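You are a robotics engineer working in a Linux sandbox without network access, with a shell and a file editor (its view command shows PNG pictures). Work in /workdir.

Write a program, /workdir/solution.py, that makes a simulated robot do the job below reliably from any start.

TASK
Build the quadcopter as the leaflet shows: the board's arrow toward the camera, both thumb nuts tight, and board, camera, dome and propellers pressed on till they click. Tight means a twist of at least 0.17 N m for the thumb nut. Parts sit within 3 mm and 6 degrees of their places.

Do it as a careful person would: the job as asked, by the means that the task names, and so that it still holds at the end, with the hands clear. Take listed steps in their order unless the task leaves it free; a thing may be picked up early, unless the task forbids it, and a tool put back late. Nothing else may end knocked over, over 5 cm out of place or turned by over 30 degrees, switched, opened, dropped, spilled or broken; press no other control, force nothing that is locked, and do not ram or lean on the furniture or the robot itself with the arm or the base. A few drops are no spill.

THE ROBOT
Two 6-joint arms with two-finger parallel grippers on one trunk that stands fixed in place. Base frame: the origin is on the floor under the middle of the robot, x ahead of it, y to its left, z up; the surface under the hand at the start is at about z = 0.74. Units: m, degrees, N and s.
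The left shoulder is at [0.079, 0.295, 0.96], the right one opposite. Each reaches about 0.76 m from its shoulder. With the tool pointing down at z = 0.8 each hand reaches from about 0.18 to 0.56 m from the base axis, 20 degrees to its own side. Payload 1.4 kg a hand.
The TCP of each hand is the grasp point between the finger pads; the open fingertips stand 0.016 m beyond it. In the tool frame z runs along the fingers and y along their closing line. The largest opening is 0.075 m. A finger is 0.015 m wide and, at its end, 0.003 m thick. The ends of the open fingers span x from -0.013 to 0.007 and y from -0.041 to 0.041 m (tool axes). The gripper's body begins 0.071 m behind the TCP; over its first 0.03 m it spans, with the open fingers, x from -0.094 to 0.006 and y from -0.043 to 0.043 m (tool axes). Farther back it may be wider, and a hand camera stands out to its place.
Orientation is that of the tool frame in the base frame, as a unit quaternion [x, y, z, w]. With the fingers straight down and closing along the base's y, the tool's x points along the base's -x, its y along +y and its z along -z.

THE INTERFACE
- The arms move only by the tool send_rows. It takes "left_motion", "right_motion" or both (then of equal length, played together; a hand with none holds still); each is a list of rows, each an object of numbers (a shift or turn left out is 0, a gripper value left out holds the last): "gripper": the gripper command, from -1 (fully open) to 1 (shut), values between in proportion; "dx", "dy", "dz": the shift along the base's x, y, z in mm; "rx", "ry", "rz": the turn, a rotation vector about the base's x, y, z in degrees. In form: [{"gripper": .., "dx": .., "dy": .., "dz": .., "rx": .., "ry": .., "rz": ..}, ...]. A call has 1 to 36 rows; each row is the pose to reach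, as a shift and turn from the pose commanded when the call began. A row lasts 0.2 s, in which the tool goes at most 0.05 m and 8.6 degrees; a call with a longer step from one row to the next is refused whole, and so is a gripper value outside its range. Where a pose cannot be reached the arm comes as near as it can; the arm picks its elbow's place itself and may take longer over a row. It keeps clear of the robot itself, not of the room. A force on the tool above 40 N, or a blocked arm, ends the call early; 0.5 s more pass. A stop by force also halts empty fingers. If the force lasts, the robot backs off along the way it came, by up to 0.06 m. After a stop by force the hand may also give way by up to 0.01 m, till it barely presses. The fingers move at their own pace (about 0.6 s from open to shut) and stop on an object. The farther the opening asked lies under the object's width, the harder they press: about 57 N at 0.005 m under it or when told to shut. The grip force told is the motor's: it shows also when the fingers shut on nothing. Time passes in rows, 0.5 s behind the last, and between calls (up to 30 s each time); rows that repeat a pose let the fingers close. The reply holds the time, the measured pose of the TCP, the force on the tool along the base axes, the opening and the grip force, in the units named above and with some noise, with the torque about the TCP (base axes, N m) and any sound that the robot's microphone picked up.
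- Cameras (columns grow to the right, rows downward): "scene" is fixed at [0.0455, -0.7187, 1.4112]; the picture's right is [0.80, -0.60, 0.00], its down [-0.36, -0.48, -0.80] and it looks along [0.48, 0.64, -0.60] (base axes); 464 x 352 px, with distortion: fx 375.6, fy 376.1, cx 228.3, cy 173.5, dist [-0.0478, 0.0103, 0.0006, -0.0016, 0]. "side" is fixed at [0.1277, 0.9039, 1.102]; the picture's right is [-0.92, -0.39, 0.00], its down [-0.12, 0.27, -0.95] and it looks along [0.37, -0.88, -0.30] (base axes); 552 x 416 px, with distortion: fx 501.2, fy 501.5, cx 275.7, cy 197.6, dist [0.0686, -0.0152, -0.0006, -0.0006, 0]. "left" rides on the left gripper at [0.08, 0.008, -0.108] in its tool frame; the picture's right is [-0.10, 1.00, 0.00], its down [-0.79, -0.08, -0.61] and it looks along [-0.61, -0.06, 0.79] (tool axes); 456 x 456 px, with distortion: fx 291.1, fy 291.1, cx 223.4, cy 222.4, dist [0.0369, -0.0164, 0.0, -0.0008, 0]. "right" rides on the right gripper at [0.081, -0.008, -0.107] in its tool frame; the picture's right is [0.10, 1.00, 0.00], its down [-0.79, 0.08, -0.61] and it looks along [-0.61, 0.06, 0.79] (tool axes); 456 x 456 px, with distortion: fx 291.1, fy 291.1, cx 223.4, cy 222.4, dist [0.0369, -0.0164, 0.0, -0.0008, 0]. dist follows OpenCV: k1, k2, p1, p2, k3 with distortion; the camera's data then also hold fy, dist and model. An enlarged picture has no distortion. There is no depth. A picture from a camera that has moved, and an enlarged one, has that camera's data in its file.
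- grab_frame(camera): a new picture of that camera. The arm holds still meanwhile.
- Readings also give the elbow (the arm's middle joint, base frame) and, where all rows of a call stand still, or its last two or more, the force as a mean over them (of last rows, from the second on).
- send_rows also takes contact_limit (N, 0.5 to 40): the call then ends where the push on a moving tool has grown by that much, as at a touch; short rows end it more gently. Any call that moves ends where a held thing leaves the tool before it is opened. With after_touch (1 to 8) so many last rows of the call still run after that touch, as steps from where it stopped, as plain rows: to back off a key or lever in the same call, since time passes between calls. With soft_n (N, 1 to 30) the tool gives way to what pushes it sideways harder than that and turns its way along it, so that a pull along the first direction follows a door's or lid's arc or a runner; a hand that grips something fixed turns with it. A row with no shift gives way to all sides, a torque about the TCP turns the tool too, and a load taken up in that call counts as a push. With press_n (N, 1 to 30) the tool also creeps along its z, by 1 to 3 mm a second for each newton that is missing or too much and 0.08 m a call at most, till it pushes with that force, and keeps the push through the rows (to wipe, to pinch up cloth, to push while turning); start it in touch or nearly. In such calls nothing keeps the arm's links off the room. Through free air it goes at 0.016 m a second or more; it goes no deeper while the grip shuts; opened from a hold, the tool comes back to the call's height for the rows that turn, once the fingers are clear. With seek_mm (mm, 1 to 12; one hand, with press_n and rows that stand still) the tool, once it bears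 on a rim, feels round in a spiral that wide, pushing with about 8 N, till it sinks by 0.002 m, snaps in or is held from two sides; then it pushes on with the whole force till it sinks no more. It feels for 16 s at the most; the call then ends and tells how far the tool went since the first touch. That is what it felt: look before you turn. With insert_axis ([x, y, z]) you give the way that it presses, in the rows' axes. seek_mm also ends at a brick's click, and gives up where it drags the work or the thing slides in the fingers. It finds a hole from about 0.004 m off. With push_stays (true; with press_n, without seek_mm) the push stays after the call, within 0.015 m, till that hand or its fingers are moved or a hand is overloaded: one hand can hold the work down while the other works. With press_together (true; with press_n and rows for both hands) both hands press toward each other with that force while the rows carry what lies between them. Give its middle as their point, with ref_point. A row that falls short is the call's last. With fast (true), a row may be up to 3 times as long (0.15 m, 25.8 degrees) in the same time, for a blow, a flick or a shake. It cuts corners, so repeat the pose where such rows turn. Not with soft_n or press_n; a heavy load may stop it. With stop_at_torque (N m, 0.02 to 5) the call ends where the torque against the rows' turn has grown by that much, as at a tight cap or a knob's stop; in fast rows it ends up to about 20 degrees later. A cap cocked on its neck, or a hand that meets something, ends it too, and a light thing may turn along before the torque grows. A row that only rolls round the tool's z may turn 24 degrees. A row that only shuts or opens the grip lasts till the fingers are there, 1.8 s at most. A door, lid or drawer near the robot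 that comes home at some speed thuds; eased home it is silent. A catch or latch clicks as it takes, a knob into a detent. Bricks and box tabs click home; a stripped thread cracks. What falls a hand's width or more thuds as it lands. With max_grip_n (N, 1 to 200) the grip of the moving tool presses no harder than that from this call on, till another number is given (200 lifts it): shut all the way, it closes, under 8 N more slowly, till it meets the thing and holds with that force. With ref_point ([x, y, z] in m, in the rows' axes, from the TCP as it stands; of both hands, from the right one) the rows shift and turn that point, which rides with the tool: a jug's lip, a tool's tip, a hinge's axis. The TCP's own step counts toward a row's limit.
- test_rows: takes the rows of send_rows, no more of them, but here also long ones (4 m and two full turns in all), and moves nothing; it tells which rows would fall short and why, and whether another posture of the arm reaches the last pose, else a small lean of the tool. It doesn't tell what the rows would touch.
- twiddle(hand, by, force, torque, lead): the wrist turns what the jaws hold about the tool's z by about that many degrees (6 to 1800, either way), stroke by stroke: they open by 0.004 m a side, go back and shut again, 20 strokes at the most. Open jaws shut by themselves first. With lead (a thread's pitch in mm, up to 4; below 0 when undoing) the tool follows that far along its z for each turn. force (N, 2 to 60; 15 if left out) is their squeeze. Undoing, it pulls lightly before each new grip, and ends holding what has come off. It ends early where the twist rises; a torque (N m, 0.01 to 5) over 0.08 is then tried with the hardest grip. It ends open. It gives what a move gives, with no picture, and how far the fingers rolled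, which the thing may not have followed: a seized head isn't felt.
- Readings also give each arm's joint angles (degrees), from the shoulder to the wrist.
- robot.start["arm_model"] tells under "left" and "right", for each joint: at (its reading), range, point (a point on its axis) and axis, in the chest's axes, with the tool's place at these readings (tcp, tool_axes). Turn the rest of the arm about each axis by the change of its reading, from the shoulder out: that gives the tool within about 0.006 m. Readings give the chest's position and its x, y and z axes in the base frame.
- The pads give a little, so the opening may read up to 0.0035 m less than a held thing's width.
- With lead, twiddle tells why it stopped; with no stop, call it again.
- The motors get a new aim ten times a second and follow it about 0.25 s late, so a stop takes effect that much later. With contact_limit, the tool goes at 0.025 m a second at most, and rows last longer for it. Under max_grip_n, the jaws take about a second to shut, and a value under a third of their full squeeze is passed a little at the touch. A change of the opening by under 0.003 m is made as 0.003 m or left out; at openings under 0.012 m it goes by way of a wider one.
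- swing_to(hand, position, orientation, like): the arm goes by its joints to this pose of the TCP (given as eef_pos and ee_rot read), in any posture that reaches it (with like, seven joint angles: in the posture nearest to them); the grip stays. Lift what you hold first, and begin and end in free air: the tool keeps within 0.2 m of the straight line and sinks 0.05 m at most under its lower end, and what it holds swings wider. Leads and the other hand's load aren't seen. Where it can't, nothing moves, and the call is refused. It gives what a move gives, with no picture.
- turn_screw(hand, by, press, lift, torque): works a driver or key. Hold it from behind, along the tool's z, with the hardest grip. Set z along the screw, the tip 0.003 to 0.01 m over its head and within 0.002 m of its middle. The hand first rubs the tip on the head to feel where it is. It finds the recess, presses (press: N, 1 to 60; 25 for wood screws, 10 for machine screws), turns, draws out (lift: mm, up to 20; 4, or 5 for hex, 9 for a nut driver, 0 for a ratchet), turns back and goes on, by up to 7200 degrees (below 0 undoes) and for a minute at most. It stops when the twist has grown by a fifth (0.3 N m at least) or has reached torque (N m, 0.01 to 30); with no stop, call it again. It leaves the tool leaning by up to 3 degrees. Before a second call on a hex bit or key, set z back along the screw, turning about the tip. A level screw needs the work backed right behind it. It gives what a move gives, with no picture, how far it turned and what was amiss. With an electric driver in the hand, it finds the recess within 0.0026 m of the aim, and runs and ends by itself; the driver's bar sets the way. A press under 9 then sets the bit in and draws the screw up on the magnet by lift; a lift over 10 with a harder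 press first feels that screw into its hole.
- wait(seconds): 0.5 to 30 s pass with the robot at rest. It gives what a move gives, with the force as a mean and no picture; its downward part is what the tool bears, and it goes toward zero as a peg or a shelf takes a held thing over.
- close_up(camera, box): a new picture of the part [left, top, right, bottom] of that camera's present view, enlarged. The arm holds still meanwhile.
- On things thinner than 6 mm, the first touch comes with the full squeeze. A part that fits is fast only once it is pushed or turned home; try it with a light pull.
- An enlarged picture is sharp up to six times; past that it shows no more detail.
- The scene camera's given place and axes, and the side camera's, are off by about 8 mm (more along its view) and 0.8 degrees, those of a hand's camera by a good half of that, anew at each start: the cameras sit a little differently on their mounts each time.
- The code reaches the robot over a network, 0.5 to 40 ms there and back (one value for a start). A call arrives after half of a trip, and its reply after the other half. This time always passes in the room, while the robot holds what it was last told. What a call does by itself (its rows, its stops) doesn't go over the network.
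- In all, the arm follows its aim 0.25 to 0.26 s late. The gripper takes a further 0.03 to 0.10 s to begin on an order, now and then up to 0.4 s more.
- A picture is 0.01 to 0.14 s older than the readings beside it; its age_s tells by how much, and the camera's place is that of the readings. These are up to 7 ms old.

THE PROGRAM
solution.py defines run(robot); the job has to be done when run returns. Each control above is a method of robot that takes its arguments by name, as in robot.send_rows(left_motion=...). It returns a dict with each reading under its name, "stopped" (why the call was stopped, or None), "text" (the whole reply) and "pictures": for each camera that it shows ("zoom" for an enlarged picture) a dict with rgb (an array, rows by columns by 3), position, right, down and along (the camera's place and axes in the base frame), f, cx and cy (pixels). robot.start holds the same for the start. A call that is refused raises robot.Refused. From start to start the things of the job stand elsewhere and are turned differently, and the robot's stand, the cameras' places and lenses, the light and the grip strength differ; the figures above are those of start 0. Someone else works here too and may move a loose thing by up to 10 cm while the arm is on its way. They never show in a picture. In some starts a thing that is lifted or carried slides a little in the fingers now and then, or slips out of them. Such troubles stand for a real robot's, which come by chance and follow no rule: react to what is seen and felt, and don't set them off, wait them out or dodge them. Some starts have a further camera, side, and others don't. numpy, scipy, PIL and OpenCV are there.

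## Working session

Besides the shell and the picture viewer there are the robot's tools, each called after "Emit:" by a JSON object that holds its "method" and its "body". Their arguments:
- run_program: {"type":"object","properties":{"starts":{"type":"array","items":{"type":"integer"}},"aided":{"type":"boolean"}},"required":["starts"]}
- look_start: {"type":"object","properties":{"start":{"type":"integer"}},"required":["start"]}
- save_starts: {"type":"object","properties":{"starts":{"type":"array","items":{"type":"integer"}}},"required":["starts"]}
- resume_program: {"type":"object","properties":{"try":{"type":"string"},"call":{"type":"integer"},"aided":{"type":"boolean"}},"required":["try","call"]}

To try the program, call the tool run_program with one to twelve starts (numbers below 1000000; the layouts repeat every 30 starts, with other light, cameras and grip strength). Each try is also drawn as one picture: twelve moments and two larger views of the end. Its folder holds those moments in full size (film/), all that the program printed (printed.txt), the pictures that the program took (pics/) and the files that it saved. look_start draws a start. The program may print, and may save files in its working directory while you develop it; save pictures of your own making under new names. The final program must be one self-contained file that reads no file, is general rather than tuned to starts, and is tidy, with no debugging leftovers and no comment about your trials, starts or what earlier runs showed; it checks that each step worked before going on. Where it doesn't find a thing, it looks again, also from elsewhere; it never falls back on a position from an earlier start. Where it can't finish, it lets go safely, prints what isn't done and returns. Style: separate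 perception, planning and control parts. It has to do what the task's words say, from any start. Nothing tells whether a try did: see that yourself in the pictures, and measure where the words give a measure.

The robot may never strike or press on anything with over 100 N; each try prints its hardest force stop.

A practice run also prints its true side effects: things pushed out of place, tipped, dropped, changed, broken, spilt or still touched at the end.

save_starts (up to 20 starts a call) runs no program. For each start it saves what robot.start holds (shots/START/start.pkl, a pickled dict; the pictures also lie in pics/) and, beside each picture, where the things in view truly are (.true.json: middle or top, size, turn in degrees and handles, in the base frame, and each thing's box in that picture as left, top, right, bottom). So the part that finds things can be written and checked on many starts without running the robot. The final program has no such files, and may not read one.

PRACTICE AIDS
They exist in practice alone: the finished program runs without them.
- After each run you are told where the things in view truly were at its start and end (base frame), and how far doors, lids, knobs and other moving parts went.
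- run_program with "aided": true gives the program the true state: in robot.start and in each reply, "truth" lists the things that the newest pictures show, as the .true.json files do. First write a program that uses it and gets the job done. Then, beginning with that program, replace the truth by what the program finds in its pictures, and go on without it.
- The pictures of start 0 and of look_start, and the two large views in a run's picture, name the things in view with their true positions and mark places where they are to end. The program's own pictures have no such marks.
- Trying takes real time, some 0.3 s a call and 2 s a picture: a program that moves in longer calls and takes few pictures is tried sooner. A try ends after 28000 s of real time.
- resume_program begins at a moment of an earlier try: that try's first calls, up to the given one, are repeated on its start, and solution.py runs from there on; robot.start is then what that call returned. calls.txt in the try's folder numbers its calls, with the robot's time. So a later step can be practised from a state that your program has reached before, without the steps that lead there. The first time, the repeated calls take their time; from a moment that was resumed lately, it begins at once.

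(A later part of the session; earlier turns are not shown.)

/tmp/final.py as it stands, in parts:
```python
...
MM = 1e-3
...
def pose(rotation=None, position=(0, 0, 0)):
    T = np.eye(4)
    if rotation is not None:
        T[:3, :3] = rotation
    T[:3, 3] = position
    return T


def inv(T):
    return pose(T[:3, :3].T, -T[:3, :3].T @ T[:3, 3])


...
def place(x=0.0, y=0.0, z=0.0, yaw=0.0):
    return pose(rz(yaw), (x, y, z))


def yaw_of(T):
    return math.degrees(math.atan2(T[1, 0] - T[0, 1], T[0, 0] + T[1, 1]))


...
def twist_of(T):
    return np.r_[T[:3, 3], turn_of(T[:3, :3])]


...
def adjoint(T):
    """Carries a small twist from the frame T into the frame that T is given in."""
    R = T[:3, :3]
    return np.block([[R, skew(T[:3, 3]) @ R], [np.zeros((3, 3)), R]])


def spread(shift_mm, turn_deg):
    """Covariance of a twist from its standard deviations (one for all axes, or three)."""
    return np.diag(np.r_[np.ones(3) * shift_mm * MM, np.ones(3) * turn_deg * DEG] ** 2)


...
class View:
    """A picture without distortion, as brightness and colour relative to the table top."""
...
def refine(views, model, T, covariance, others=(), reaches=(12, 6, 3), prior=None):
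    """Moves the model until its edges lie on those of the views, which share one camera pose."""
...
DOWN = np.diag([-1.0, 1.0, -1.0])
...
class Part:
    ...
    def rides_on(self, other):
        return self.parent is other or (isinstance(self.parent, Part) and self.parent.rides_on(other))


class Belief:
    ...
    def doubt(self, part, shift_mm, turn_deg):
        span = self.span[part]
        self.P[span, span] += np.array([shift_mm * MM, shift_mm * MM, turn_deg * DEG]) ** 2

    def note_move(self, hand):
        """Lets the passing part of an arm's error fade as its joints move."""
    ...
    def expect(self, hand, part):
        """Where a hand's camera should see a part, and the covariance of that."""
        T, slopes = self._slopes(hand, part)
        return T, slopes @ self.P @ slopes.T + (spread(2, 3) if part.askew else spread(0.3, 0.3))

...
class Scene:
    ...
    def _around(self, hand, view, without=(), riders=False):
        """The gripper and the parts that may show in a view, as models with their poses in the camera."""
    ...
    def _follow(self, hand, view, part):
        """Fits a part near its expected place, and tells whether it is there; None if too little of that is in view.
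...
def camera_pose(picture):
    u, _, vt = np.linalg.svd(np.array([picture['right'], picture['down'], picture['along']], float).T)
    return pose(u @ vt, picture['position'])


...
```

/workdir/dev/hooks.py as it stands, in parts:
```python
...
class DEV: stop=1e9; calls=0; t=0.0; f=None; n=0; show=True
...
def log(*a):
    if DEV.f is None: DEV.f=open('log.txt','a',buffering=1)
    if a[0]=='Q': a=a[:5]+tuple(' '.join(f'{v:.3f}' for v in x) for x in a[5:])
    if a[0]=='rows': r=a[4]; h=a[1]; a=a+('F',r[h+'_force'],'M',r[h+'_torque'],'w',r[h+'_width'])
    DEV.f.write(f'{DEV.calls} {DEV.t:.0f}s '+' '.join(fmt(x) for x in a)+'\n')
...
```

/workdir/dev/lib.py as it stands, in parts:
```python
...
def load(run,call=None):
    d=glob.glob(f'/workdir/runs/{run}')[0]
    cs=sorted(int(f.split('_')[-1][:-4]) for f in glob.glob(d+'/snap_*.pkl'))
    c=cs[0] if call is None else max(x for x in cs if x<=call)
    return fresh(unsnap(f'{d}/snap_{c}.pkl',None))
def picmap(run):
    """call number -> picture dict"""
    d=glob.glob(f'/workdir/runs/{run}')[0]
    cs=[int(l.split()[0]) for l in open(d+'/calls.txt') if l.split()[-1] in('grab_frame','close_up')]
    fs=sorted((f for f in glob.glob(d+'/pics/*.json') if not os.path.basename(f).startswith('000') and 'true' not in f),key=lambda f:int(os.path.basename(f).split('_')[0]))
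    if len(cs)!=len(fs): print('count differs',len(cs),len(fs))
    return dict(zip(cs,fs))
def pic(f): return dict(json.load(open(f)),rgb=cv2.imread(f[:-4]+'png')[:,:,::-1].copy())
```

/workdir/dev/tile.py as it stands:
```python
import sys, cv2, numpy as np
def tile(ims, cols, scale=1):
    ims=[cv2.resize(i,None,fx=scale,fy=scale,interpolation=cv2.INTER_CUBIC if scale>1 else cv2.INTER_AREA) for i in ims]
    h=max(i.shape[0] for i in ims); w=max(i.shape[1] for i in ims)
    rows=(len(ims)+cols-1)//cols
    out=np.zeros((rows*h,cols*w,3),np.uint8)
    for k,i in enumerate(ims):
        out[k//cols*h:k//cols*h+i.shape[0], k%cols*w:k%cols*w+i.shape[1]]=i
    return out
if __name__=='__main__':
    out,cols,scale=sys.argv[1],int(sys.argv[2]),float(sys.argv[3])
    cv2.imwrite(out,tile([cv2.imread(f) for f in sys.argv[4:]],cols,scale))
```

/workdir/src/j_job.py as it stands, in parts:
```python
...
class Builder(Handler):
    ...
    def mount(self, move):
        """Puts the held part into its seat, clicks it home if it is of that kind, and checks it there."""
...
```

```bash
cd /workdir && cat dev/lib.py dev/hooks.py dev/res.sh dev/mk.sh dev/ed.py; grep -n "^def \|^class \|    def " src/d_fit.py src/b_solid.py; sed -n '/^def refine/,/^def \|^class /p' src/d_fit.py
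```

```text
import sys,os,json,pickle,time,glob
sys.path.insert(0,'/workdir/dev')
for f in sorted(glob.glob('/workdir/src/*.py')): exec(compile(open(f).read(),f,'exec'))
from tile import tile
np.set_printoptions(linewidth=220,suppress=True,precision=2)
U=np.array([MM]*3+[DEG]*3)
def overlay(view,items,scale=2,flip=True):
    im=np.clip(view.rgb*np.array([190,185,170]),0,255).astype(np.uint8)[:,:,::-1]
    im=cv2.resize(im,None,fx=scale,fy=scale,interpolation=cv2.INTER_CUBIC)
    for k,(m,T) in enumerate(items):
        o=Outline(view,m,T,[x for j,x in enumerate(items) if j!=k],spacing=5/scale)
        for q,s in zip(view.pixels(apply(T,o.points)),o.signed):
            x,y=((q+.5)*scale-.5).round().astype(int); im[y:y+1+(scale>1.4),x:x+1+(scale>1.4)]=(0,255,0) if s else (255,0,255)
    return im[::-1,::-1].copy() if flip else im
exec(open('/workdir/dev/hooks.py').read())
DEV.f=sys.stdout; DEV.show=False
def topview(b,extra=()):
    sc=b.scene; s=900; im=np.full((int(.76*s),int(1.4*s),3),60,np.uint8)
    px=lambda p:np.c_[(.7-p[...,1])*s,(.86-p[...,0])*s].round().astype(np.int32)
    if b.planner is not None:
        for q in px(GRID[b.planner.unknown.heights<TABLE]): cv2.rectangle(im,tuple(q-2),tuple(q+2),(170,170,170),-1)
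    items=[(p.model,p.T) for p in sc.parts if p.state!='unseen']+list(extra); hs=[]
    for m,T in items:
        for h,f in zip(m.hulls(apply(T,m.corners)),m.features): hs.append((h[:,2].max(),px(h),np.clip(np.linalg.solve(TO_FEATURE,f)[::-1]*235,0,255)))
    for z,q,c in sorted(hs,key=lambda x:x[0]): cv2.fillConvexPoly(im,cv2.convexHull(q),tuple(map(float,c)))
    return im
exec(open('/workdir/dev/xl.py').read())
def load(run,call=None):
    d=glob.glob(f'/workdir/runs/{run}')[0]
    cs=sorted(int(f.split('_')[-1][:-4]) for f in glob.glob(d+'/snap_*.pkl'))
    c=cs[0] if call is None else max(x for x in cs if x<=call)
    return fresh(unsnap(f'{d}/snap_{c}.pkl',None))
def picmap(run):
    """call number -> picture dict"""
    d=glob.glob(f'/workdir/runs/{run}')[0]
    cs=[int(l.split()[0]) for l in open(d+'/calls.txt') if l.split()[-1] in('grab_frame','close_up')]
    fs=sorted((f for f in glob.glob(d+'/pics/*.json') if not os.path.basename(f).startswith('000') and 'true' not in f),key=lambda f:int(os.path.basename(f).split('_')[0]))
    if len(cs)!=len(fs): print('count differs',len(cs),len(fs))
    return dict(zip(cs,fs))
def pic(f): return dict(json.load(open(f)),rgb=cv2.imread(f[:-4]+'png')[:,:,::-1].copy())
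import pickle, os, sys, time, traceback
U=np.array([MM]*3+[DEG]*3)
np.set_printoptions(linewidth=250,suppress=True,precision=2)
class Enough(Exception): pass
class DEV: stop=1e9; calls=0; t=0.0; f=None; n=0; show=True
def fmt(x):
    if isinstance(x,(float,np.floating)): return f'{x:.2f}'
    if isinstance(x,tuple): return '('+' '.join(fmt(y) for y in x)+')'
    if isinstance(x,dict) and 'text' in x:
        extra=[l for l in x['text'].split('\n') if not any(l.startswith(k+':') for k in x if k not in('stopped',))]
        return f"stopped={x.get('stopped')} "+' | '.join(extra)[:700]+' '+' '.join(f"{k}={v}" for k,v in x.items() if k not in('text','pictures','stopped','t') and not k.startswith(('left_','right_','chest')))
    return str(x)
def log(*a):
    if DEV.f is None: DEV.f=open('log.txt','a',buffering=1)
    if a[0]=='Q': a=a[:5]+tuple(' '.join(f'{v:.3f}' for v in x) for x in a[5:])
    if a[0]=='rows': r=a[4]; h=a[1]; a=a+('F',r[h+'_force'],'M',r[h+'_torque'],'w',r[h+'_width'])
    DEV.f.write(f'{DEV.calls} {DEV.t:.0f}s '+' '.join(fmt(x) for x in a)+'\n')
def show(scene,hand,view,tag,extra=()):
    if not DEV.show: return
    im=np.clip(view.rgb*np.array([190,185,170]),0,255).astype(np.uint8)[:,:,::-1].copy()
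    items=scene._around(hand,view)+list(extra)
    for k,(m,T) in enumerate(items):
        o=Outline(view,m,T,[x for j,x in enumerate(items) if j!=k],spacing=4)
        for q,s in zip(view.pixels(apply(T,o.points)).round().astype(int),o.signed): im[q[1],q[0]]=(0,255,0) if s else (255,0,255)
    cv2.putText(im,f'{DEV.calls} {tag}',(4,448),0,.5,(0,255,255))
    cv2.imwrite(f'o{DEV.calls:04d}_{tag}.jpg',im,[1,92,cv2.IMWRITE_JPEG_SAMPLING_FACTOR,cv2.IMWRITE_JPEG_SAMPLING_FACTOR_444])
class Spy:
    def __init__(s,r): s._r=r; s.start=r.start; s.Refused=r.Refused
    def __getattr__(s,k):
        f=getattr(s._r,k)
        def g(**kw):
            DEV.calls+=1; r=f(**kw); DEV.t=r.get('t',DEV.t); return r
        return g
class Pk(pickle.Pickler):
    def persistent_id(s,o):
        if isinstance(o,Spy): return 'robot'
        if isinstance(o,type) and globals().get(o.__name__) is o and o.__module__==Spy.__module__: return 'C'+o.__name__
def snap(b,name):
    for h in b.hands:
        h.zoom=None
        if h.view is not None: h.view._smooth,h.view._fields={},{}
    with open(f'snap_{name}.pkl','wb') as f: Pk(f,2).dump((b,DEV.calls))
    log('SNAP',name)
def unsnap(path,robot):
    class Up(pickle.Unpickler):
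        def persistent_load(s,p): return robot if p=='robot' else globals()[p[1:]]
    b,DEV.calls=Up(open(path,'rb')).load(); b.troubles=(Setback,robot.Refused if robot else Setback); return b
def checkpoint(b,shaken=False):
    if b.planner and not shaken:
        t=b.troubles; b.troubles=None; snap(b,str(DEV.calls)); b.troubles=t
        if DEV.calls>DEV.stop: raise Enough
#!/bin/bash
# res.sh TRY CALL [max setbacks] [calls more] -> solution.py that resumes from a snapshot
cat > /tmp/xr.py <<PY
def run(robot):
    global MOST_SETBACKS
    MOST_SETBACKS=${3:-3}
    b=fresh(unsnap('/workdir/runs/$1/snap_$2.pkl',Spy(robot)))
    DEV.stop=DEV.calls+${4:-100000}
    with contextlib.suppress(Enough): b.build()
    b.finish()
PY
/workdir/dev/mk.sh dev/hooks.py dev/xl.py /tmp/xr.py
#!/bin/bash
# usage: mk.sh tail.py ...  -> solution.py
cd /workdir; python3 - "$@" <<'PY'
import sys,glob
parts=[open(f).read().strip('\n') for f in sorted(glob.glob('src/*.py'))+sys.argv[1:]]
open('solution.py','w').write('\n\n\n'.join(parts)+'\n')
compile(open('solution.py').read(),'s','exec')
PY
def sub(path, a, b):
    path=path if path[0]=='/' else '/workdir/src/'+path; s=open(path).read()
    assert s.count(a)==1, (path,s.count(a),a)
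    open(path,'w').write(s.replace(a,b))
def cut(path, a, b, new):
    """replace from the start of a up to (not including) b"""
    path=path if path[0]=='/' else '/workdir/src/'+path; s=open(path).read()
    assert s.count(a)==1, (path,s.count(a),a)
    i=s.index(a); j=s.index(b,i+1) if b else len(s)
    open(path,'w').write(s[:i]+new+s[j:])
src/d_fit.py:6:class View:
src/d_fit.py:11:    def __init__(self, picture, white):
src/d_fit.py:25:    def pixels(self, points):
src/d_fit.py:28:    def rays(self, pixels):
src/d_fit.py:31:    def holds(self, pixels, margin=0.0):
src/d_fit.py:34:    def smooth(self, sigma):
src/d_fit.py:39:    def field(self, shrink):
src/d_fit.py:51:class Outline:
src/d_fit.py:54:    def __init__(self, view, model, T, others=(), spacing=5.0, margin=2.0):
src/d_fit.py:87:    def __len__(self):
src/d_fit.py:90:    def slopes(self, view, T):
src/d_fit.py:97:    def search(self, view, T, reach, most=3):
src/d_fit.py:119:    def correlate(self, view, T, shrink, reach):
src/d_fit.py:131:class Fit:
src/d_fit.py:137:    def __init__(self, T, score=0.0, count=0.0, information=np.zeros((6, 6)), pull=np.zeros(6)):
src/d_fit.py:141:def refine(views, model, T, covariance, others=(), reaches=(12, 6, 3), prior=None):
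src/d_fit.py:170:def shift_into_place(view, model, T, others, reach):
src/b_solid.py:16:class Solid:
src/b_solid.py:22:    def __init__(self, rings, colour, edges='all'):
src/b_solid.py:26:    def moved(self, T):
src/b_solid.py:29:    def turned(self, yaw):
src/b_solid.py:33:def prism(outline, z0, z1, colour, edges='all'):
src/b_solid.py:37:def rectangle(x0, x1, y0, y1):
src/b_solid.py:41:def cut_rectangle(a, b, cut):
src/b_solid.py:46:def circle(x, y, radius, corners=20, phase=0.0):
src/b_solid.py:51:def box(x0, x1, y0, y1, z0, z1, colour, edges='all'):
src/b_solid.py:55:def lathe(x, y, profile, colour, corners=20, edges='round'):
src/b_solid.py:59:def patch(outline, z, colour):
src/b_solid.py:63:def bow(x, inner, outer, start, end, z0, z1, colour, pieces):
src/b_solid.py:70:class Model:
src/b_solid.py:73:    def __init__(self, solids):
src/b_solid.py:93:    def joined(self, pieces):
src/b_solid.py:106:    def hulls(self, points):
src/b_solid.py:111:    def _faces(rings):
src/b_solid.py:121:    def _edges(levels, n, kind):
src/b_solid.py:133:    def cast(self, T, rays):
src/b_solid.py:161:def cast_all(bodies, rays):
def refine(views, model, T, covariance, others=(), reaches=(12, 6, 3), prior=None):
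    """Moves the model until its edges lie on those of the views, which share one camera pose."""
    prior, stiffness = T if prior is None else prior, np.linalg.inv(covariance)
    fit = Fit(T)
    for reach in reaches:
        found = []
        for view in views:
            outline = Outline(view, model, T, others, spacing=6.0 if reach > 4 else 4.0)
            if len(outline):
                found.append((outline.slopes(view, T), *outline.search(view, T, reach), outline.weights))
        if not found:
            return Fit(T)
        slopes, offsets, strengths, weights = (np.concatenate(column) for column in zip(*found))
        away, step = twist_of(inv(prior) @ T), np.zeros(6)
        trust = min(0.5, 60 / weights.sum())
        for sigma in np.geomspace(0.6 * reach, max(0.7, 0.12 * reach), 9):
            misses = offsets - (slopes @ step)[:, None]
            likely = strengths * np.exp(-0.5 * (misses / sigma) ** 2)
            belief = likely / (likely.sum(axis=1, keepdims=True) + 0.15) * weights[:, None] * trust / min(sigma, 2) ** 2
            normal = (slopes * belief.sum(axis=1, keepdims=True)).T @ slopes + stiffness
            step = np.linalg.solve(normal, slopes.T @ (belief * offsets).sum(axis=1) - stiffness @ away)
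        T = T @ twist(step)
        misses = offsets - (slopes @ step)[:, None]
        matched = (strengths * np.exp(-0.5 * (misses / 1.5) ** 2)).max(axis=1)
        fit = Fit(T, float(weights @ matched / weights.sum()), float(weights.sum()), normal - stiffness,
                  stiffness @ (away + step))
    return fit


def shift_into_place(view, model, T, others, reach):
```

```bash
cd /workdir && cat > dev/swiv.py <<'E'
"""swiv.py RUN FIRST LAST: swivel of each arm on the hub in every picture of a try"""
exec(open('/workdir/dev/lib.py').read())
run,first,last=sys.argv[1],int(sys.argv[2]),int(sys.argv[3])
pm=picmap(run); DEV.f=open('/dev/null','w')
d=glob.glob(f'/workdir/runs/{run}')[0]
cs=sorted(int(f.split('_')[-1][:-4]) for f in glob.glob(d+'/snap_*.pkl'))
ev={int(l.split()[0]):' '.join(l.split()[2:6]) for l in open(d+'/log.txt') if l.split()[2] in('MOVE','HOLDER','gripped','SETBACK')}
PIV=place(-69*MM); C=adjoint(PIV)@spread((.2,.2,.1),(.1,.1,3))@adjoint(PIV).T
cur=None
for c in range(first,last):
    if c in ev: print(c,ev[c])
    if c not in pm: continue
    s=max(x for x in cs if x<c)
    if s!=cur: b=load(run,s); cur=s; sc=b.scene; hub=sc.hub
    p=pic(pm[c])
    if p['f']>300: continue
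    hand=b.hands[0] if pm[c].endswith('left.json') else b.hands[1]
    hand.read=camera_pose(p)@inv(hand.told_mount); hand.held=None; hand.opening=.036
    for h in b.hands:
        if h is not hand: h.read=place(0,h.side*.8,1.2)@pose(DOWN) if False else h.read
    view=hand.view=View(p,hand.white); sc.belief.note_move(hand); sc.belief.doubt(hub,2,2)
    if not sc._follow(hand,view,hub): continue
    seats=[s_ for s_ in b.steps[2] if s_.part]
    for _ in range(2):
        T,cov=sc.belief.expect(hand,hub)
        whole=refine([view],sc.whole(hub),T,cov,sc._around(hand,view,[hub],True),(5,3)); T=whole.T
        gr=sc._around(hand,view,[hub],True); items=[(q.model,T@inv(hub.T)@q.T,q) for q in sc.parts if q.rides_on(hub)]
        core=refine([view],hub.model,T,spread((.5,.5,.1),(.1,.1,2)),gr+[(m,t) for m,t,q in items],(4,3))
        out=[]
        for st in seats:
            a=st.part; oth=gr+[(hub.model,core.T)]+[(m,t) for m,t,q in items if q is not a and not q.rides_on(a)]
            f=refine([view],sc.whole(a),T@a.local,C,oth,(6,4,3),core.T@st.local)
            o=twist_of(inv(core.T@st.local)@f.T)/U
            ok=f.count>25 and f.score>.6
            if ok: a.local=inv(T)@f.T; a.local=place(*a.local[:2,3],0,yaw_of(a.local))
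            out.append(f'{o[1]:+5.1f}' if ok else '    .')
    print(f'  {c} {hand.name:5} hub {yaw_of(hand.T@hand.mount@core.T):6.1f} ({core.count:.0f} {core.score:.2f})  motors aside',*out)
E
python3 dev/swiv.py 053_start234 384 1210
```

```text
392 gripped white arm 26.60
  397 left  hub  -90.9 (234 0.47)  motors aside     .  +0.1  +1.9
  401 left  hub  -90.9 (242 0.50)  motors aside  -0.4     .     .
  410 left  hub  -90.8 (247 0.46)  motors aside  -0.2     .     .
411 MOVE black plate right
  416 right hub  -90.6 (86 0.62)  motors aside  -0.5     .     .  -0.6
421 gripped black plate 43.50
  426 right hub  -91.0 (201 0.35)  motors aside     .     .  +0.3  +0.3
  430 right hub  -91.1 (219 0.42)  motors aside     .     .  +0.0  -0.1
  439 right hub  -90.7 (220 0.44)  motors aside     .     .  -0.2     .
440 MOVE purple nut right
  444 right hub  -90.7 (78 0.66)  motors aside     .  -0.6     .     .
449 gripped purple nut 23.70
  454 right hub  -91.0 (107 0.72)  motors aside  -0.0  +1.1  +0.5  +0.2
  458 right hub  -91.1 (110 0.64)  motors aside  -0.1  +1.1  +0.4  +0.3
  472 right hub  -91.3 (106 0.69)  motors aside  +0.7  +1.6  +1.1  +1.3
473 HOLDER 3.57 [0.44 0.13]
  477 left  hub  -91.2 (125 0.46)  motors aside  -0.1  +0.7  +0.4  +1.1
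482 gripped white arm 26.60
  485 right hub  -90.9 (136 0.66)  motors aside  -0.0  -1.6  +0.6  +0.8
  487 right hub  -91.1 (146 0.67)  motors aside  -0.1  -1.8  +0.8  +0.8
  498 right hub  -91.1 (148 0.66)  motors aside  +0.1  -1.0     .  +0.8
  507 right hub  -90.8 (156 0.66)  motors aside  -0.1  -1.6     .  +0.4
  516 right hub  -90.9 (148 0.64)  motors aside  +0.0  -1.3     .  +0.5
  526 right hub  -91.1 (151 0.65)  motors aside  +0.7  -0.9     .  +0.8
  535 right hub  -91.1 (152 0.65)  motors aside  +0.7  -1.2     .  +1.0
  544 right hub  -90.5 (156 0.65)  motors aside  +0.6  -1.3     .  +1.2
  553 right hub  -90.9 (153 0.65)  motors aside  +0.7  -1.2     .  +1.2
  570 right hub  -90.4 (157 0.65)  motors aside  +0.3  -2.1     .  +1.6
  587 right hub  -90.7 (152 0.64)  motors aside  +0.6  -1.5     .  +1.8
  604 right hub  -95.1 (120 0.67)  motors aside  +1.0  +2.9     .  +2.1
605 MOVE purple nut right
617 gripped purple nut 23.40
  622 right hub  -93.5 (0 0.00)  motors aside  +0.2     .     .     .
629 MOVE purple nut right
  631 right hub  -93.9 (38 0.64)  motors aside  -0.3     .     .     .
636 gripped purple nut 23.70
  641 right hub  -95.3 (96 0.47)  motors aside     .  +3.2  +3.5  +2.6
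  645 right hub  -95.2 (114 0.43)  motors aside     .  +2.7  +3.0  +2.2
  663 right hub  -95.0 (106 0.44)  motors aside  +1.0  +2.6  +2.9  +2.6
664 HOLDER 3.07 [ 0.43
  668 right hub  -94.9 (93 0.47)  motors aside  +1.1  +2.8     .  +0.9
673 gripped white arm 25.60
  676 left  hub  -94.4 (107 0.65)  motors aside     .  +1.9  +1.7     .
  679 left  hub  -94.8 (123 0.68)  motors aside     .  +2.6  +2.9     .
  689 left  hub  -94.7 (114 0.69)  motors aside     .  +2.4  +1.8     .
  699 left  hub  -94.8 (115 0.74)  motors aside     .  +2.4  +1.4     .
  708 left  hub  -95.2 (122 0.75)  motors aside     .  +3.1  +2.4     .
  717 left  hub  -95.2 (120 0.71)  motors aside     .  +3.1  +1.9     .
  727 left  hub  -95.4 (124 0.73)  motors aside     .  +3.4  +2.3     .
  738 left  hub  -95.4 (122 0.74)  motors aside     .  +3.0  +1.4     .
  755 left  hub  -95.2 (123 0.73)  motors aside     .  +2.8  +1.3     .
  773 left  hub  -95.5 (123 0.74)  motors aside     .  +2.9  +0.6     .
  790 left  hub  -95.3 (111 0.74)  motors aside     .  +2.6  -0.5     .
  808 left  hub  -95.3 (132 0.54)  motors aside     .  +1.2  -2.6  -1.1
809 MOVE yellow guard left
819 gripped yellow guard 36.20
  824 left  hub  -95.3 (74 0.56)  motors aside     .     .     .     .
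  828 left  hub  -94.9 (81 0.53)  motors aside     .     .     .     .
  838 left  hub  -95.6 (79 0.54)  motors aside     .  +1.8     .     .
839 MOVE yellow guard left
  843 left  hub  -95.4 (32 0.14)  motors aside     .     .     .  +0.9
848 gripped yellow guard 35.80
  853 left  hub  -96.4 (47 0.23)  motors aside     .  +1.7     .  +2.6
  857 left  hub  -97.5 (48 0.24)  motors aside     .  +3.6     .  +5.2
  867 left  hub  -94.7 (38 0.21)  motors aside     .  -0.5  -2.3     .
868 MOVE yellow guard right
878 gripped yellow guard 37.80
  884 right hub  -95.6 (74 0.76)  motors aside  +2.0     .     .  +1.2
  888 right hub  -95.9 (68 0.72)  motors aside  +2.8     .     .     .
  897 right hub  -95.9 (72 0.72)  motors aside  +2.6     .     .     .
898 MOVE yellow guard right
907 gripped yellow guard 37.80
919 MOVE yellow guard right
927 gripped yellow guard 36.20
  932 right hub  -95.9 (46 0.51)  motors aside  +2.6     .  -1.9  +1.5
  936 right hub  -95.2 (27 0.33)  motors aside  +1.8     .  -2.2     .
  946 right hub  -96.1 (30 0.50)  motors aside  +2.8     .  -2.2  +1.8
947 MOVE blue prop left
  952 left  hub  -96.3 (73 0.30)  motors aside     .  +1.7  -0.6     .
957 gripped blue prop 13.80
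  962 left  hub  -95.0 (53 0.19)  motors aside     .  -0.5     .  +0.2
  966 left  hub  -94.8 (43 0.17)  motors aside     .  -0.5     .  -0.2
  977 left  hub  -95.9 (49 0.18)  motors aside     .  +1.2     .  +2.3
978 MOVE orange prop right
989 gripped orange prop 13.80
  994 right hub  -97.5 (43 0.48)  motors aside  +5.1     .  +1.4     .
  998 right hub  -97.7 (30 0.34)  motors aside  +5.4     .  +1.9     .
  1010 right hub  -96.1 (26 0.16)  motors aside  +2.1     .  -2.1     .
1011 MOVE orange prop left
  1017 left  hub  -96.9 (56 0.47)  motors aside  +3.4     .  -0.5     .
1022 gripped orange prop 13.80
  1027 left  hub  -95.9 (66 0.56)  motors aside     .     .     .     .
  1031 left  hub  -95.7 (76 0.57)  motors aside     .     .     .     .
  1048 left  hub  -96.4 (88 0.57)  motors aside     .     .     .     .
1049 MOVE blue prop right
1060 gripped blue prop 13.40
  1065 right hub  -97.0 (77 0.75)  motors aside  +2.5     .     .     .
  1069 right hub  -97.0 (78 0.80)  motors aside  +2.4     .     .     .
  1080 right hub  -96.7 (105 0.78)  motors aside     .     .     .     .
1081 MOVE teal battery left
1093 gripped teal battery 36.50
  1098 left  hub  -95.7 (0 0.00)  motors aside     .  +1.0     .     .
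1105 MOVE teal battery left
  1105 left  hub  -95.9 (0 0.00)  motors aside     .  +1.0     .     .
  1107 left  hub  -95.9 (0 0.00)  motors aside     .  +1.0     .     .
1112 gripped teal battery 36.50
  1117 left  hub  -96.7 (116 0.40)  motors aside  +3.2  +2.4  +0.7  +2.7
  1121 left  hub  -96.8 (112 0.38)  motors aside  +3.0  +2.3  +0.6  +2.4
  1155 left  hub  -96.6 (112 0.46)  motors aside     .  +2.3  -0.2  +2.5
1156 MOVE white dome left
1164 gripped white dome 32.60
  1169 left  hub  -96.4 (0 0.00)  motors aside     .  +1.2     .     .
1176 MOVE white dome left
  1176 left  hub  -96.2 (0 0.00)  motors aside     .  +1.2     .     .
  1178 left  hub  -95.8 (0 0.00)  motors aside     .  +0.9     .     .
1183 gripped white dome 32.60
  1188 left  hub  -96.2 (91 0.47)  motors aside     .  +1.3     .  +1.1
  1192 left  hub  -96.1 (88 0.46)  motors aside     .  +1.3     .  +1.2
  1207 left  hub  -95.8 (107 0.41)  motors aside  +1.8  +1.1     .  +1.0
```

```bash
cd /workdir
sed -n 140,372p src/h_plan.py
```

```text
        return self.heights[tuple(np.clip(cells[..., k], 0, self.heights.shape[k] - 1) for k in (0, 1))]

    def clearance(self, clouds):
        return (clouds[..., 2] - self.under(clouds)).min(axis=-1)


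def steepness(tools):
    """The whole degrees by which each tool points away from straight down."""
    return np.rint(np.degrees(np.arccos(np.clip(-tools[:, 2, 2], -1, 1))))


def upright_holds(kind):
    """Tool poses on a part that stands upright, with their widths and costs."""
    for (point, width, headings, cost), tilt in itertools.product(HOLDS[kind], TILTS):
        for heading in headings:
            R = aimed((0, 0, 0), heading, tilt)[:3, :3]
            offset = np.r_[(R @ PINCH)[:2], (FINGERTIP @ R[2]).min()]
            yield pose(R, np.array(point) * MM - offset), width * MM, cost + (tilt < 0)


def fallen_holds(kind):
    """Tool poses on a part from all round, with their widths and costs."""
    pinches = [(place(*np.add(point, (0, 0, up)) * MM, heading), width, cost)
               for point, width, headings, cost in HOLDS[kind] for heading in headings for up in (4, 8)]
    pinches += [(pose(rx(side), np.array(point) * MM), width, 0)
                for point, width in HOLDS_ACROSS.get(kind, ()) for side in (-90, 90)]
    for (T, width, cost), pitch in itertools.product(pinches, range(0, 360, 10)):
        yield T @ pose(ry(pitch)) @ pose(None, -PINCH), width * MM, cost


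class Grips:
    """Ways to hold a part: the tool's poses in its frame on taking it and on leaving it, the widths and the costs."""

    def __init__(self, model, picks, widths, costs, tools=None):
        self.model, self.picks, self.widths, self.costs = model, np.array(picks), np.array(widths), np.array(costs)
        self.tools = self.picks if tools is None else tools

    @classmethod
    def of_loose(cls, part, holds, lie, least_gap=3 * MM):
        """Those holds at which the open fingers come straight down past the part itself when it lies so."""
        lie, grips = pose(lie[:3, :3]), cls(part.model, *zip(*holds))
        grips = grips.only(steepness(lie @ grips.picks) < 55)
        grips.costs = grips.costs + steepness(lie @ grips.picks) / 12
        own = Relief([(part.model, lie)], (-0.12, -0.12), (0.24, 0.24), 0.5 * MM, -1.0).grown(1.5 * MM)
        return grips.only(np.all([own.clearance(gripper_cloud(lie @ grips.picks, grips.widths + 2 * gap)) > 1 * MM
                                  for gap in (least_gap, TAKE_GAP)], axis=0))

    @classmethod
    def of_held(cls, part):
        return cls(part.model, [inv(part.local)], [part.parent.opening], [0.0])

    def only(self, keep):
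        return Grips(self.model, self.picks[keep], self.widths[keep], self.costs[keep], self.tools[keep])

    def slanted(self, lie):
        """These grips at each slant that keeps the gripper over the table while it leaves the part to lie so."""
        lie, n = pose(lie[:3, :3]), len(self.picks)
        grips, floor = self.only(np.tile(np.arange(n), len(SLANTS))), apply(lie, self.model.corners)[:, 2].min()
        tools = lie @ grips.picks @ np.repeat([pose(turn(np.array(slant) * DEG)) for slant in SLANTS], n, axis=0)
        poses = tools @ np.linalg.inv(grips.picks)
        tools[:, 2, 3] += floor - (poses[:, 2, :3] @ self.model.corners.T).min(axis=1) - poses[:, 2, 3]
        grips.tools = inv(lie) @ tools
        grips.costs = grips.costs + np.repeat(np.linalg.norm(SLANTS, axis=1), n) / 3 + steepness(tools) / 24
        grips = grips.only(steepness(tools) < 65)
        clouds = gripper_cloud(lie @ grips.tools, grips.widths + 2 * LEAVE_GAP)
        return grips.only(clouds[..., 2].min(axis=1) > floor - 3 * MM)


class Room:
    """Rates tool poses by the arm's reach and by how near the gripper comes to things.

    A move that is under way is judged more leniently than one that is being chosen.
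    """

    def __init__(self, bodies, unknown, under_way=False):
        self.relief, self.unknown = Relief.of_table(bodies), unknown
        self.margins = [self.relief.grown(by * MM) for by in (2, 6, 10)]
        self.least_gap, self.least_margin = (-0.5 * MM, -2.5) if under_way else (2 * MM, 0)

    def costs(self, hand, tools, openings):
        """The cost of coming straight down to each pose; infinite where that can't be done."""
        tools, openings = tools.reshape(-1, 4, 4), np.broadcast_to(openings, tools.shape[:-2]).ravel()
        margin = np.minimum(hand.gauge.margin(tools), hand.gauge.margin(raised(tools, 0.07)))
        costs, within = np.full(len(tools), np.inf), np.nonzero(margin > self.least_margin)[0]
        clouds = gripper_cloud(tools[within], openings[within])
        tight = [relief.clearance(clouds) < self.least_gap for relief in self.margins]
        trunk = np.any((clouds[..., 0] < 0.15) & (np.abs(clouds[..., 1]) < 0.2), axis=1)
        unknown = np.mean(clouds[..., 2] < self.unknown.under(clouds), axis=1)
        roll = np.abs(hand.linkage.solve(tools[within])[:, 5])
        costs[within] = np.where(tight[0] | trunk, np.inf, 2.5 * tight[1] + tight[2] + 8 * np.sqrt(unknown)
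                                 + 0.15 * np.maximum(12 - margin[within], 0) + (roll / 110) ** 2)
        return costs


class Move:
    """Which hand takes which part with which grip, and the pose that it brings it to.

    A move with a seat mounts the part there; one with a stroke rakes it over the table by that shift of the hand.
    """

    def __init__(self, cost, hand, part, tool, width, goal, stroke=None):
        self.cost, self.hand, self.part, self.tool, self.width, self.goal = cost, hand, part, tool, width, goal
        self.seat, self.stroke = None, stroke


def footprint(part, lie):
    """Points that cover the outline of a part from above when it lies so."""
    own = Relief([(part.model, lie)], (-0.12, -0.12), (0.24, 0.24), 1 * MM, -1.0)
    return np.unique(np.rint((np.argwhere(own.heights > 0) * own.cell + own.corner) / (4 * MM)), axis=0) * 4 * MM


def hooks(part, toward):
    """Poses at which the shut fingertips stand behind an edge of a part, the spots that they catch, and a cost."""
    own, heading = Relief.of_table([(part.model, part.T)]), math.degrees(math.atan2(-toward[1], -toward[0]))
    own.heights = np.maximum(own.heights, TABLE + 0.5 * MM)
    near, far, fingers = own.grown(2 * MM), own.grown(4 * MM), GRIPPER_POINTS[GRIPPER_POINTS[:, 2] > -40 * MM]
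    steps, across = np.arange(-0.08, 0.08, 0.004), np.cross(toward, (0, 0, 1))
    shifts = np.array([pose(None, (x, y, 0)) for x in steps for y in steps])
    for roll, tilt in itertools.product((0, 90, -90), (24, 32, 40, 46, 52, 58)):
        tools = shifts @ aimed(part.middle, heading, tilt) @ place(yaw=roll)
        tools[:, 2, 3] += 1 * MM - far.clearance(fingers @ tools[0, :3, :3].T + tools[:, None, :3, 3])
        drawn = fingers @ tools[0, :3, :3].T + tools[:, None, :3, 3] + 0.018 * toward
        depths = -np.max([near.clearance(drawn + aside * MM * across) for aside in (-10, -5, 0, 5, 10)], axis=0)
        for k in np.nonzero(depths > 3 * MM)[0]:
            spot = drawn[k, np.argmax(near.under(drawn[k]) - drawn[k, :, 2])]
            yield tools[k], spot, tilt / 12 + 400 * max(8 * MM - depths[k], 0) + 100 * (drawn[k, :, 2].min() - TABLE)


def slide(part, spot, step):
    """The poses that a part takes on the table while a spot of it is drawn along, step by step."""
    T, local, corners = part.T, apply(inv(part.T), spot), part.model.corners[:, :2]
    for count in itertools.count(1):
        lever = T[:2, :2] @ (local[:2] - corners.mean(axis=0))
        yaw = (lever[0] * step[1] - lever[1] * step[0]) / (corners.var(axis=0).sum() + lever @ lever)
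        T = place(*(spot + count * step)[:2], TABLE, yaw_of(T) + yaw / DEG) @ place(*-local[:2])
        yield T


# The rough shape of the finished quadcopter.
FINISHED = Model([prism(circle(0, 0, 75), 0, 65, 'grey'),
                  *[prism(circle(REACH, 0, 60), 0, 57, 'grey').turned(yaw) for yaw in ARM_COLOURS]])


class Planner:
    """Chooses the moves that fill the seats, and those that make way for them; it shuns what has failed before."""

    def __init__(self, scene):
        self.scene, self.site, self.failures = scene, None, []
        self.grips = {kind: Grips.of_loose(part, upright_holds(kind), np.eye(4))
                      for kind, part in {part.kind: part for part in scene.parts}.items()}
        # Wherever the table is not known to be bare, a thing may stand on it.
        self.unknown = Relief([], GRID[0, 0], np.array(GRID.shape[:2]) * CELL + 1e-6, CELL, 0)
        self.unknown.heights[~scene.bare] = TABLE + 0.13

    def room(self, without, under_way=False, more=()):
        """The room among all parts but one, and more bodies."""
        parts = [p for p in self.scene.parts if p.root.state == 'loose' and not (p is without or p.rides_on(without))]
        bodies = [(p.model, p.T) for p in parts] + list(more)
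        return Room(bodies, self.unknown, under_way or without.state == 'held')

    def cut_off(self):
        """The loose parts that would be out of the hands' reach behind the finished quadcopter, the nearest first."""
        room, parts = Room([(FINISHED, self.site)], self.unknown), []
        for part in sorted(self.scene.those('loose'), key=lambda part: part.T[0, 3]):
            if part.T[0, 3] > self.site[0, 3] + 0.1 and part.kind != 'hub':
                if min(costs.min() for costs in self._takes(room, part)[1].values()) > 15:
                    parts.append(part)
        return parts

    def _takes(self, room, part, lie=None):
        """The grips that a part may be held with, to be seated or else to be left in a lie, and each hand's costs."""
        if part.state == 'held':
            grips = Grips.of_held(part) if lie is None else Grips.of_held(part).slanted(lie)
            return grips, {part.parent: grips.costs}
        grips = self.grips[part.kind]
        if part.fallen and lie is not None:
            grips = Grips.of_loose(part, fallen_holds(part.kind), part.T, 5 * MM).slanted(lie)
        return grips, {hand: grips.costs + room.costs(hand, part.T @ grips.picks, grips.widths + 2 * TAKE_GAP)
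                       + self._shunned(hand, part, grips.picks) for hand in self.scene.hands}

    def _shunned(self, hand, part, tools):
        """The cost of tool poses on a part for being like those with which a hand has failed there."""
        return sum(1.5 * (np.sum(tools[..., :3, :3] * failure.tool[:3, :3], axis=(-2, -1)) > 2.97)
                   for failure in self.failures if failure.part is part and failure.hand is hand)

    def direct(self, part, goals, steepest, watched=None):
        """The best move of a part to any of some poses, with the tool tilted by no more than steepest; or None.

        A part that is to be watched on the way should lie neither beyond the hand's camera nor behind the fingers.
        """
        room, best = self.room(part), None
        grips, hands = self._takes(room, part)
        for hand, takes in hands.items():
            usable = np.nonzero(np.isfinite(takes) & (steepness(grips.tools) <= steepest))[0]
            usable = usable[np.argsort(takes[usable])[:60]]
            for goal in goals if len(usable) else ():
                tools = goal @ grips.tools[usable]
                costs = takes[usable] + room.costs(hand, tools, grips.widths[usable] + 2 * LEAVE_GAP)
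                if watched:
                    ahead = np.sum((watched.T[:3, 3] - tools[:, :3, 3]) * tools[:, :3, 0], axis=1)
                    costs += np.maximum(np.where(ahead > 0, 150, 30) * (np.abs(ahead) - 0.07), 0)
                k = usable[np.argmin(costs)]
                if costs.min() < (best.cost if best else np.inf):
                    best = Move(costs.min(), hand, part, grips.tools[k], grips.widths[k], goal)
        return best

    def can_take(self, move):
        """Whether the hand of a move can still come down on its part."""
        room, opening = self.room(move.part, under_way=True), move.width + 2 * TAKE_GAP - 2 * MM
        return np.isfinite(room.costs(move.hand, (move.part.T @ move.tool)[None], opening)[0])

    def can_leave(self, move, goal):
        """Suits a move to how its part now lies in the fingers, and tells whether there is room at the goal."""
        room = self.room(move.part)
        held = self._takes(room, move.part, None if move.seat else goal)[0]
        costs = held.costs + room.costs(move.hand, goal @ held.tools, held.widths + 2 * LEAVE_GAP - 2 * MM)
        if not np.isfinite(costs).any():
            return False
        move.tool = held.tools[np.argmin(costs)]
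        return not self.blockers(move.part, goal)

    def blockers(self, part, goal):
        """The loose parts that lie where a part is to go."""
        needed = Relief.of_table([(part.model, goal)]).grown(4 * MM)
        return [other for other in self.in_zone(needed) if other is not part]

    def under_holder(self, move):
        """The loose parts that are in the way of the other hand when it holds the hub down for a move."""
        holder = next(hand for hand in self.scene.hands if hand is not move.hand)
        cloud = gripper_cloud((self.scene.hub.T @ holding_down(holder))[None], 0)
        return [part for part in self.scene.those('loose') if part.kind not in ('hub', 'camera')
                and Relief.of_table([(part.model, part.T)]).grown(10 * MM).clearance(cloud)[0] < 6 * MM]
```

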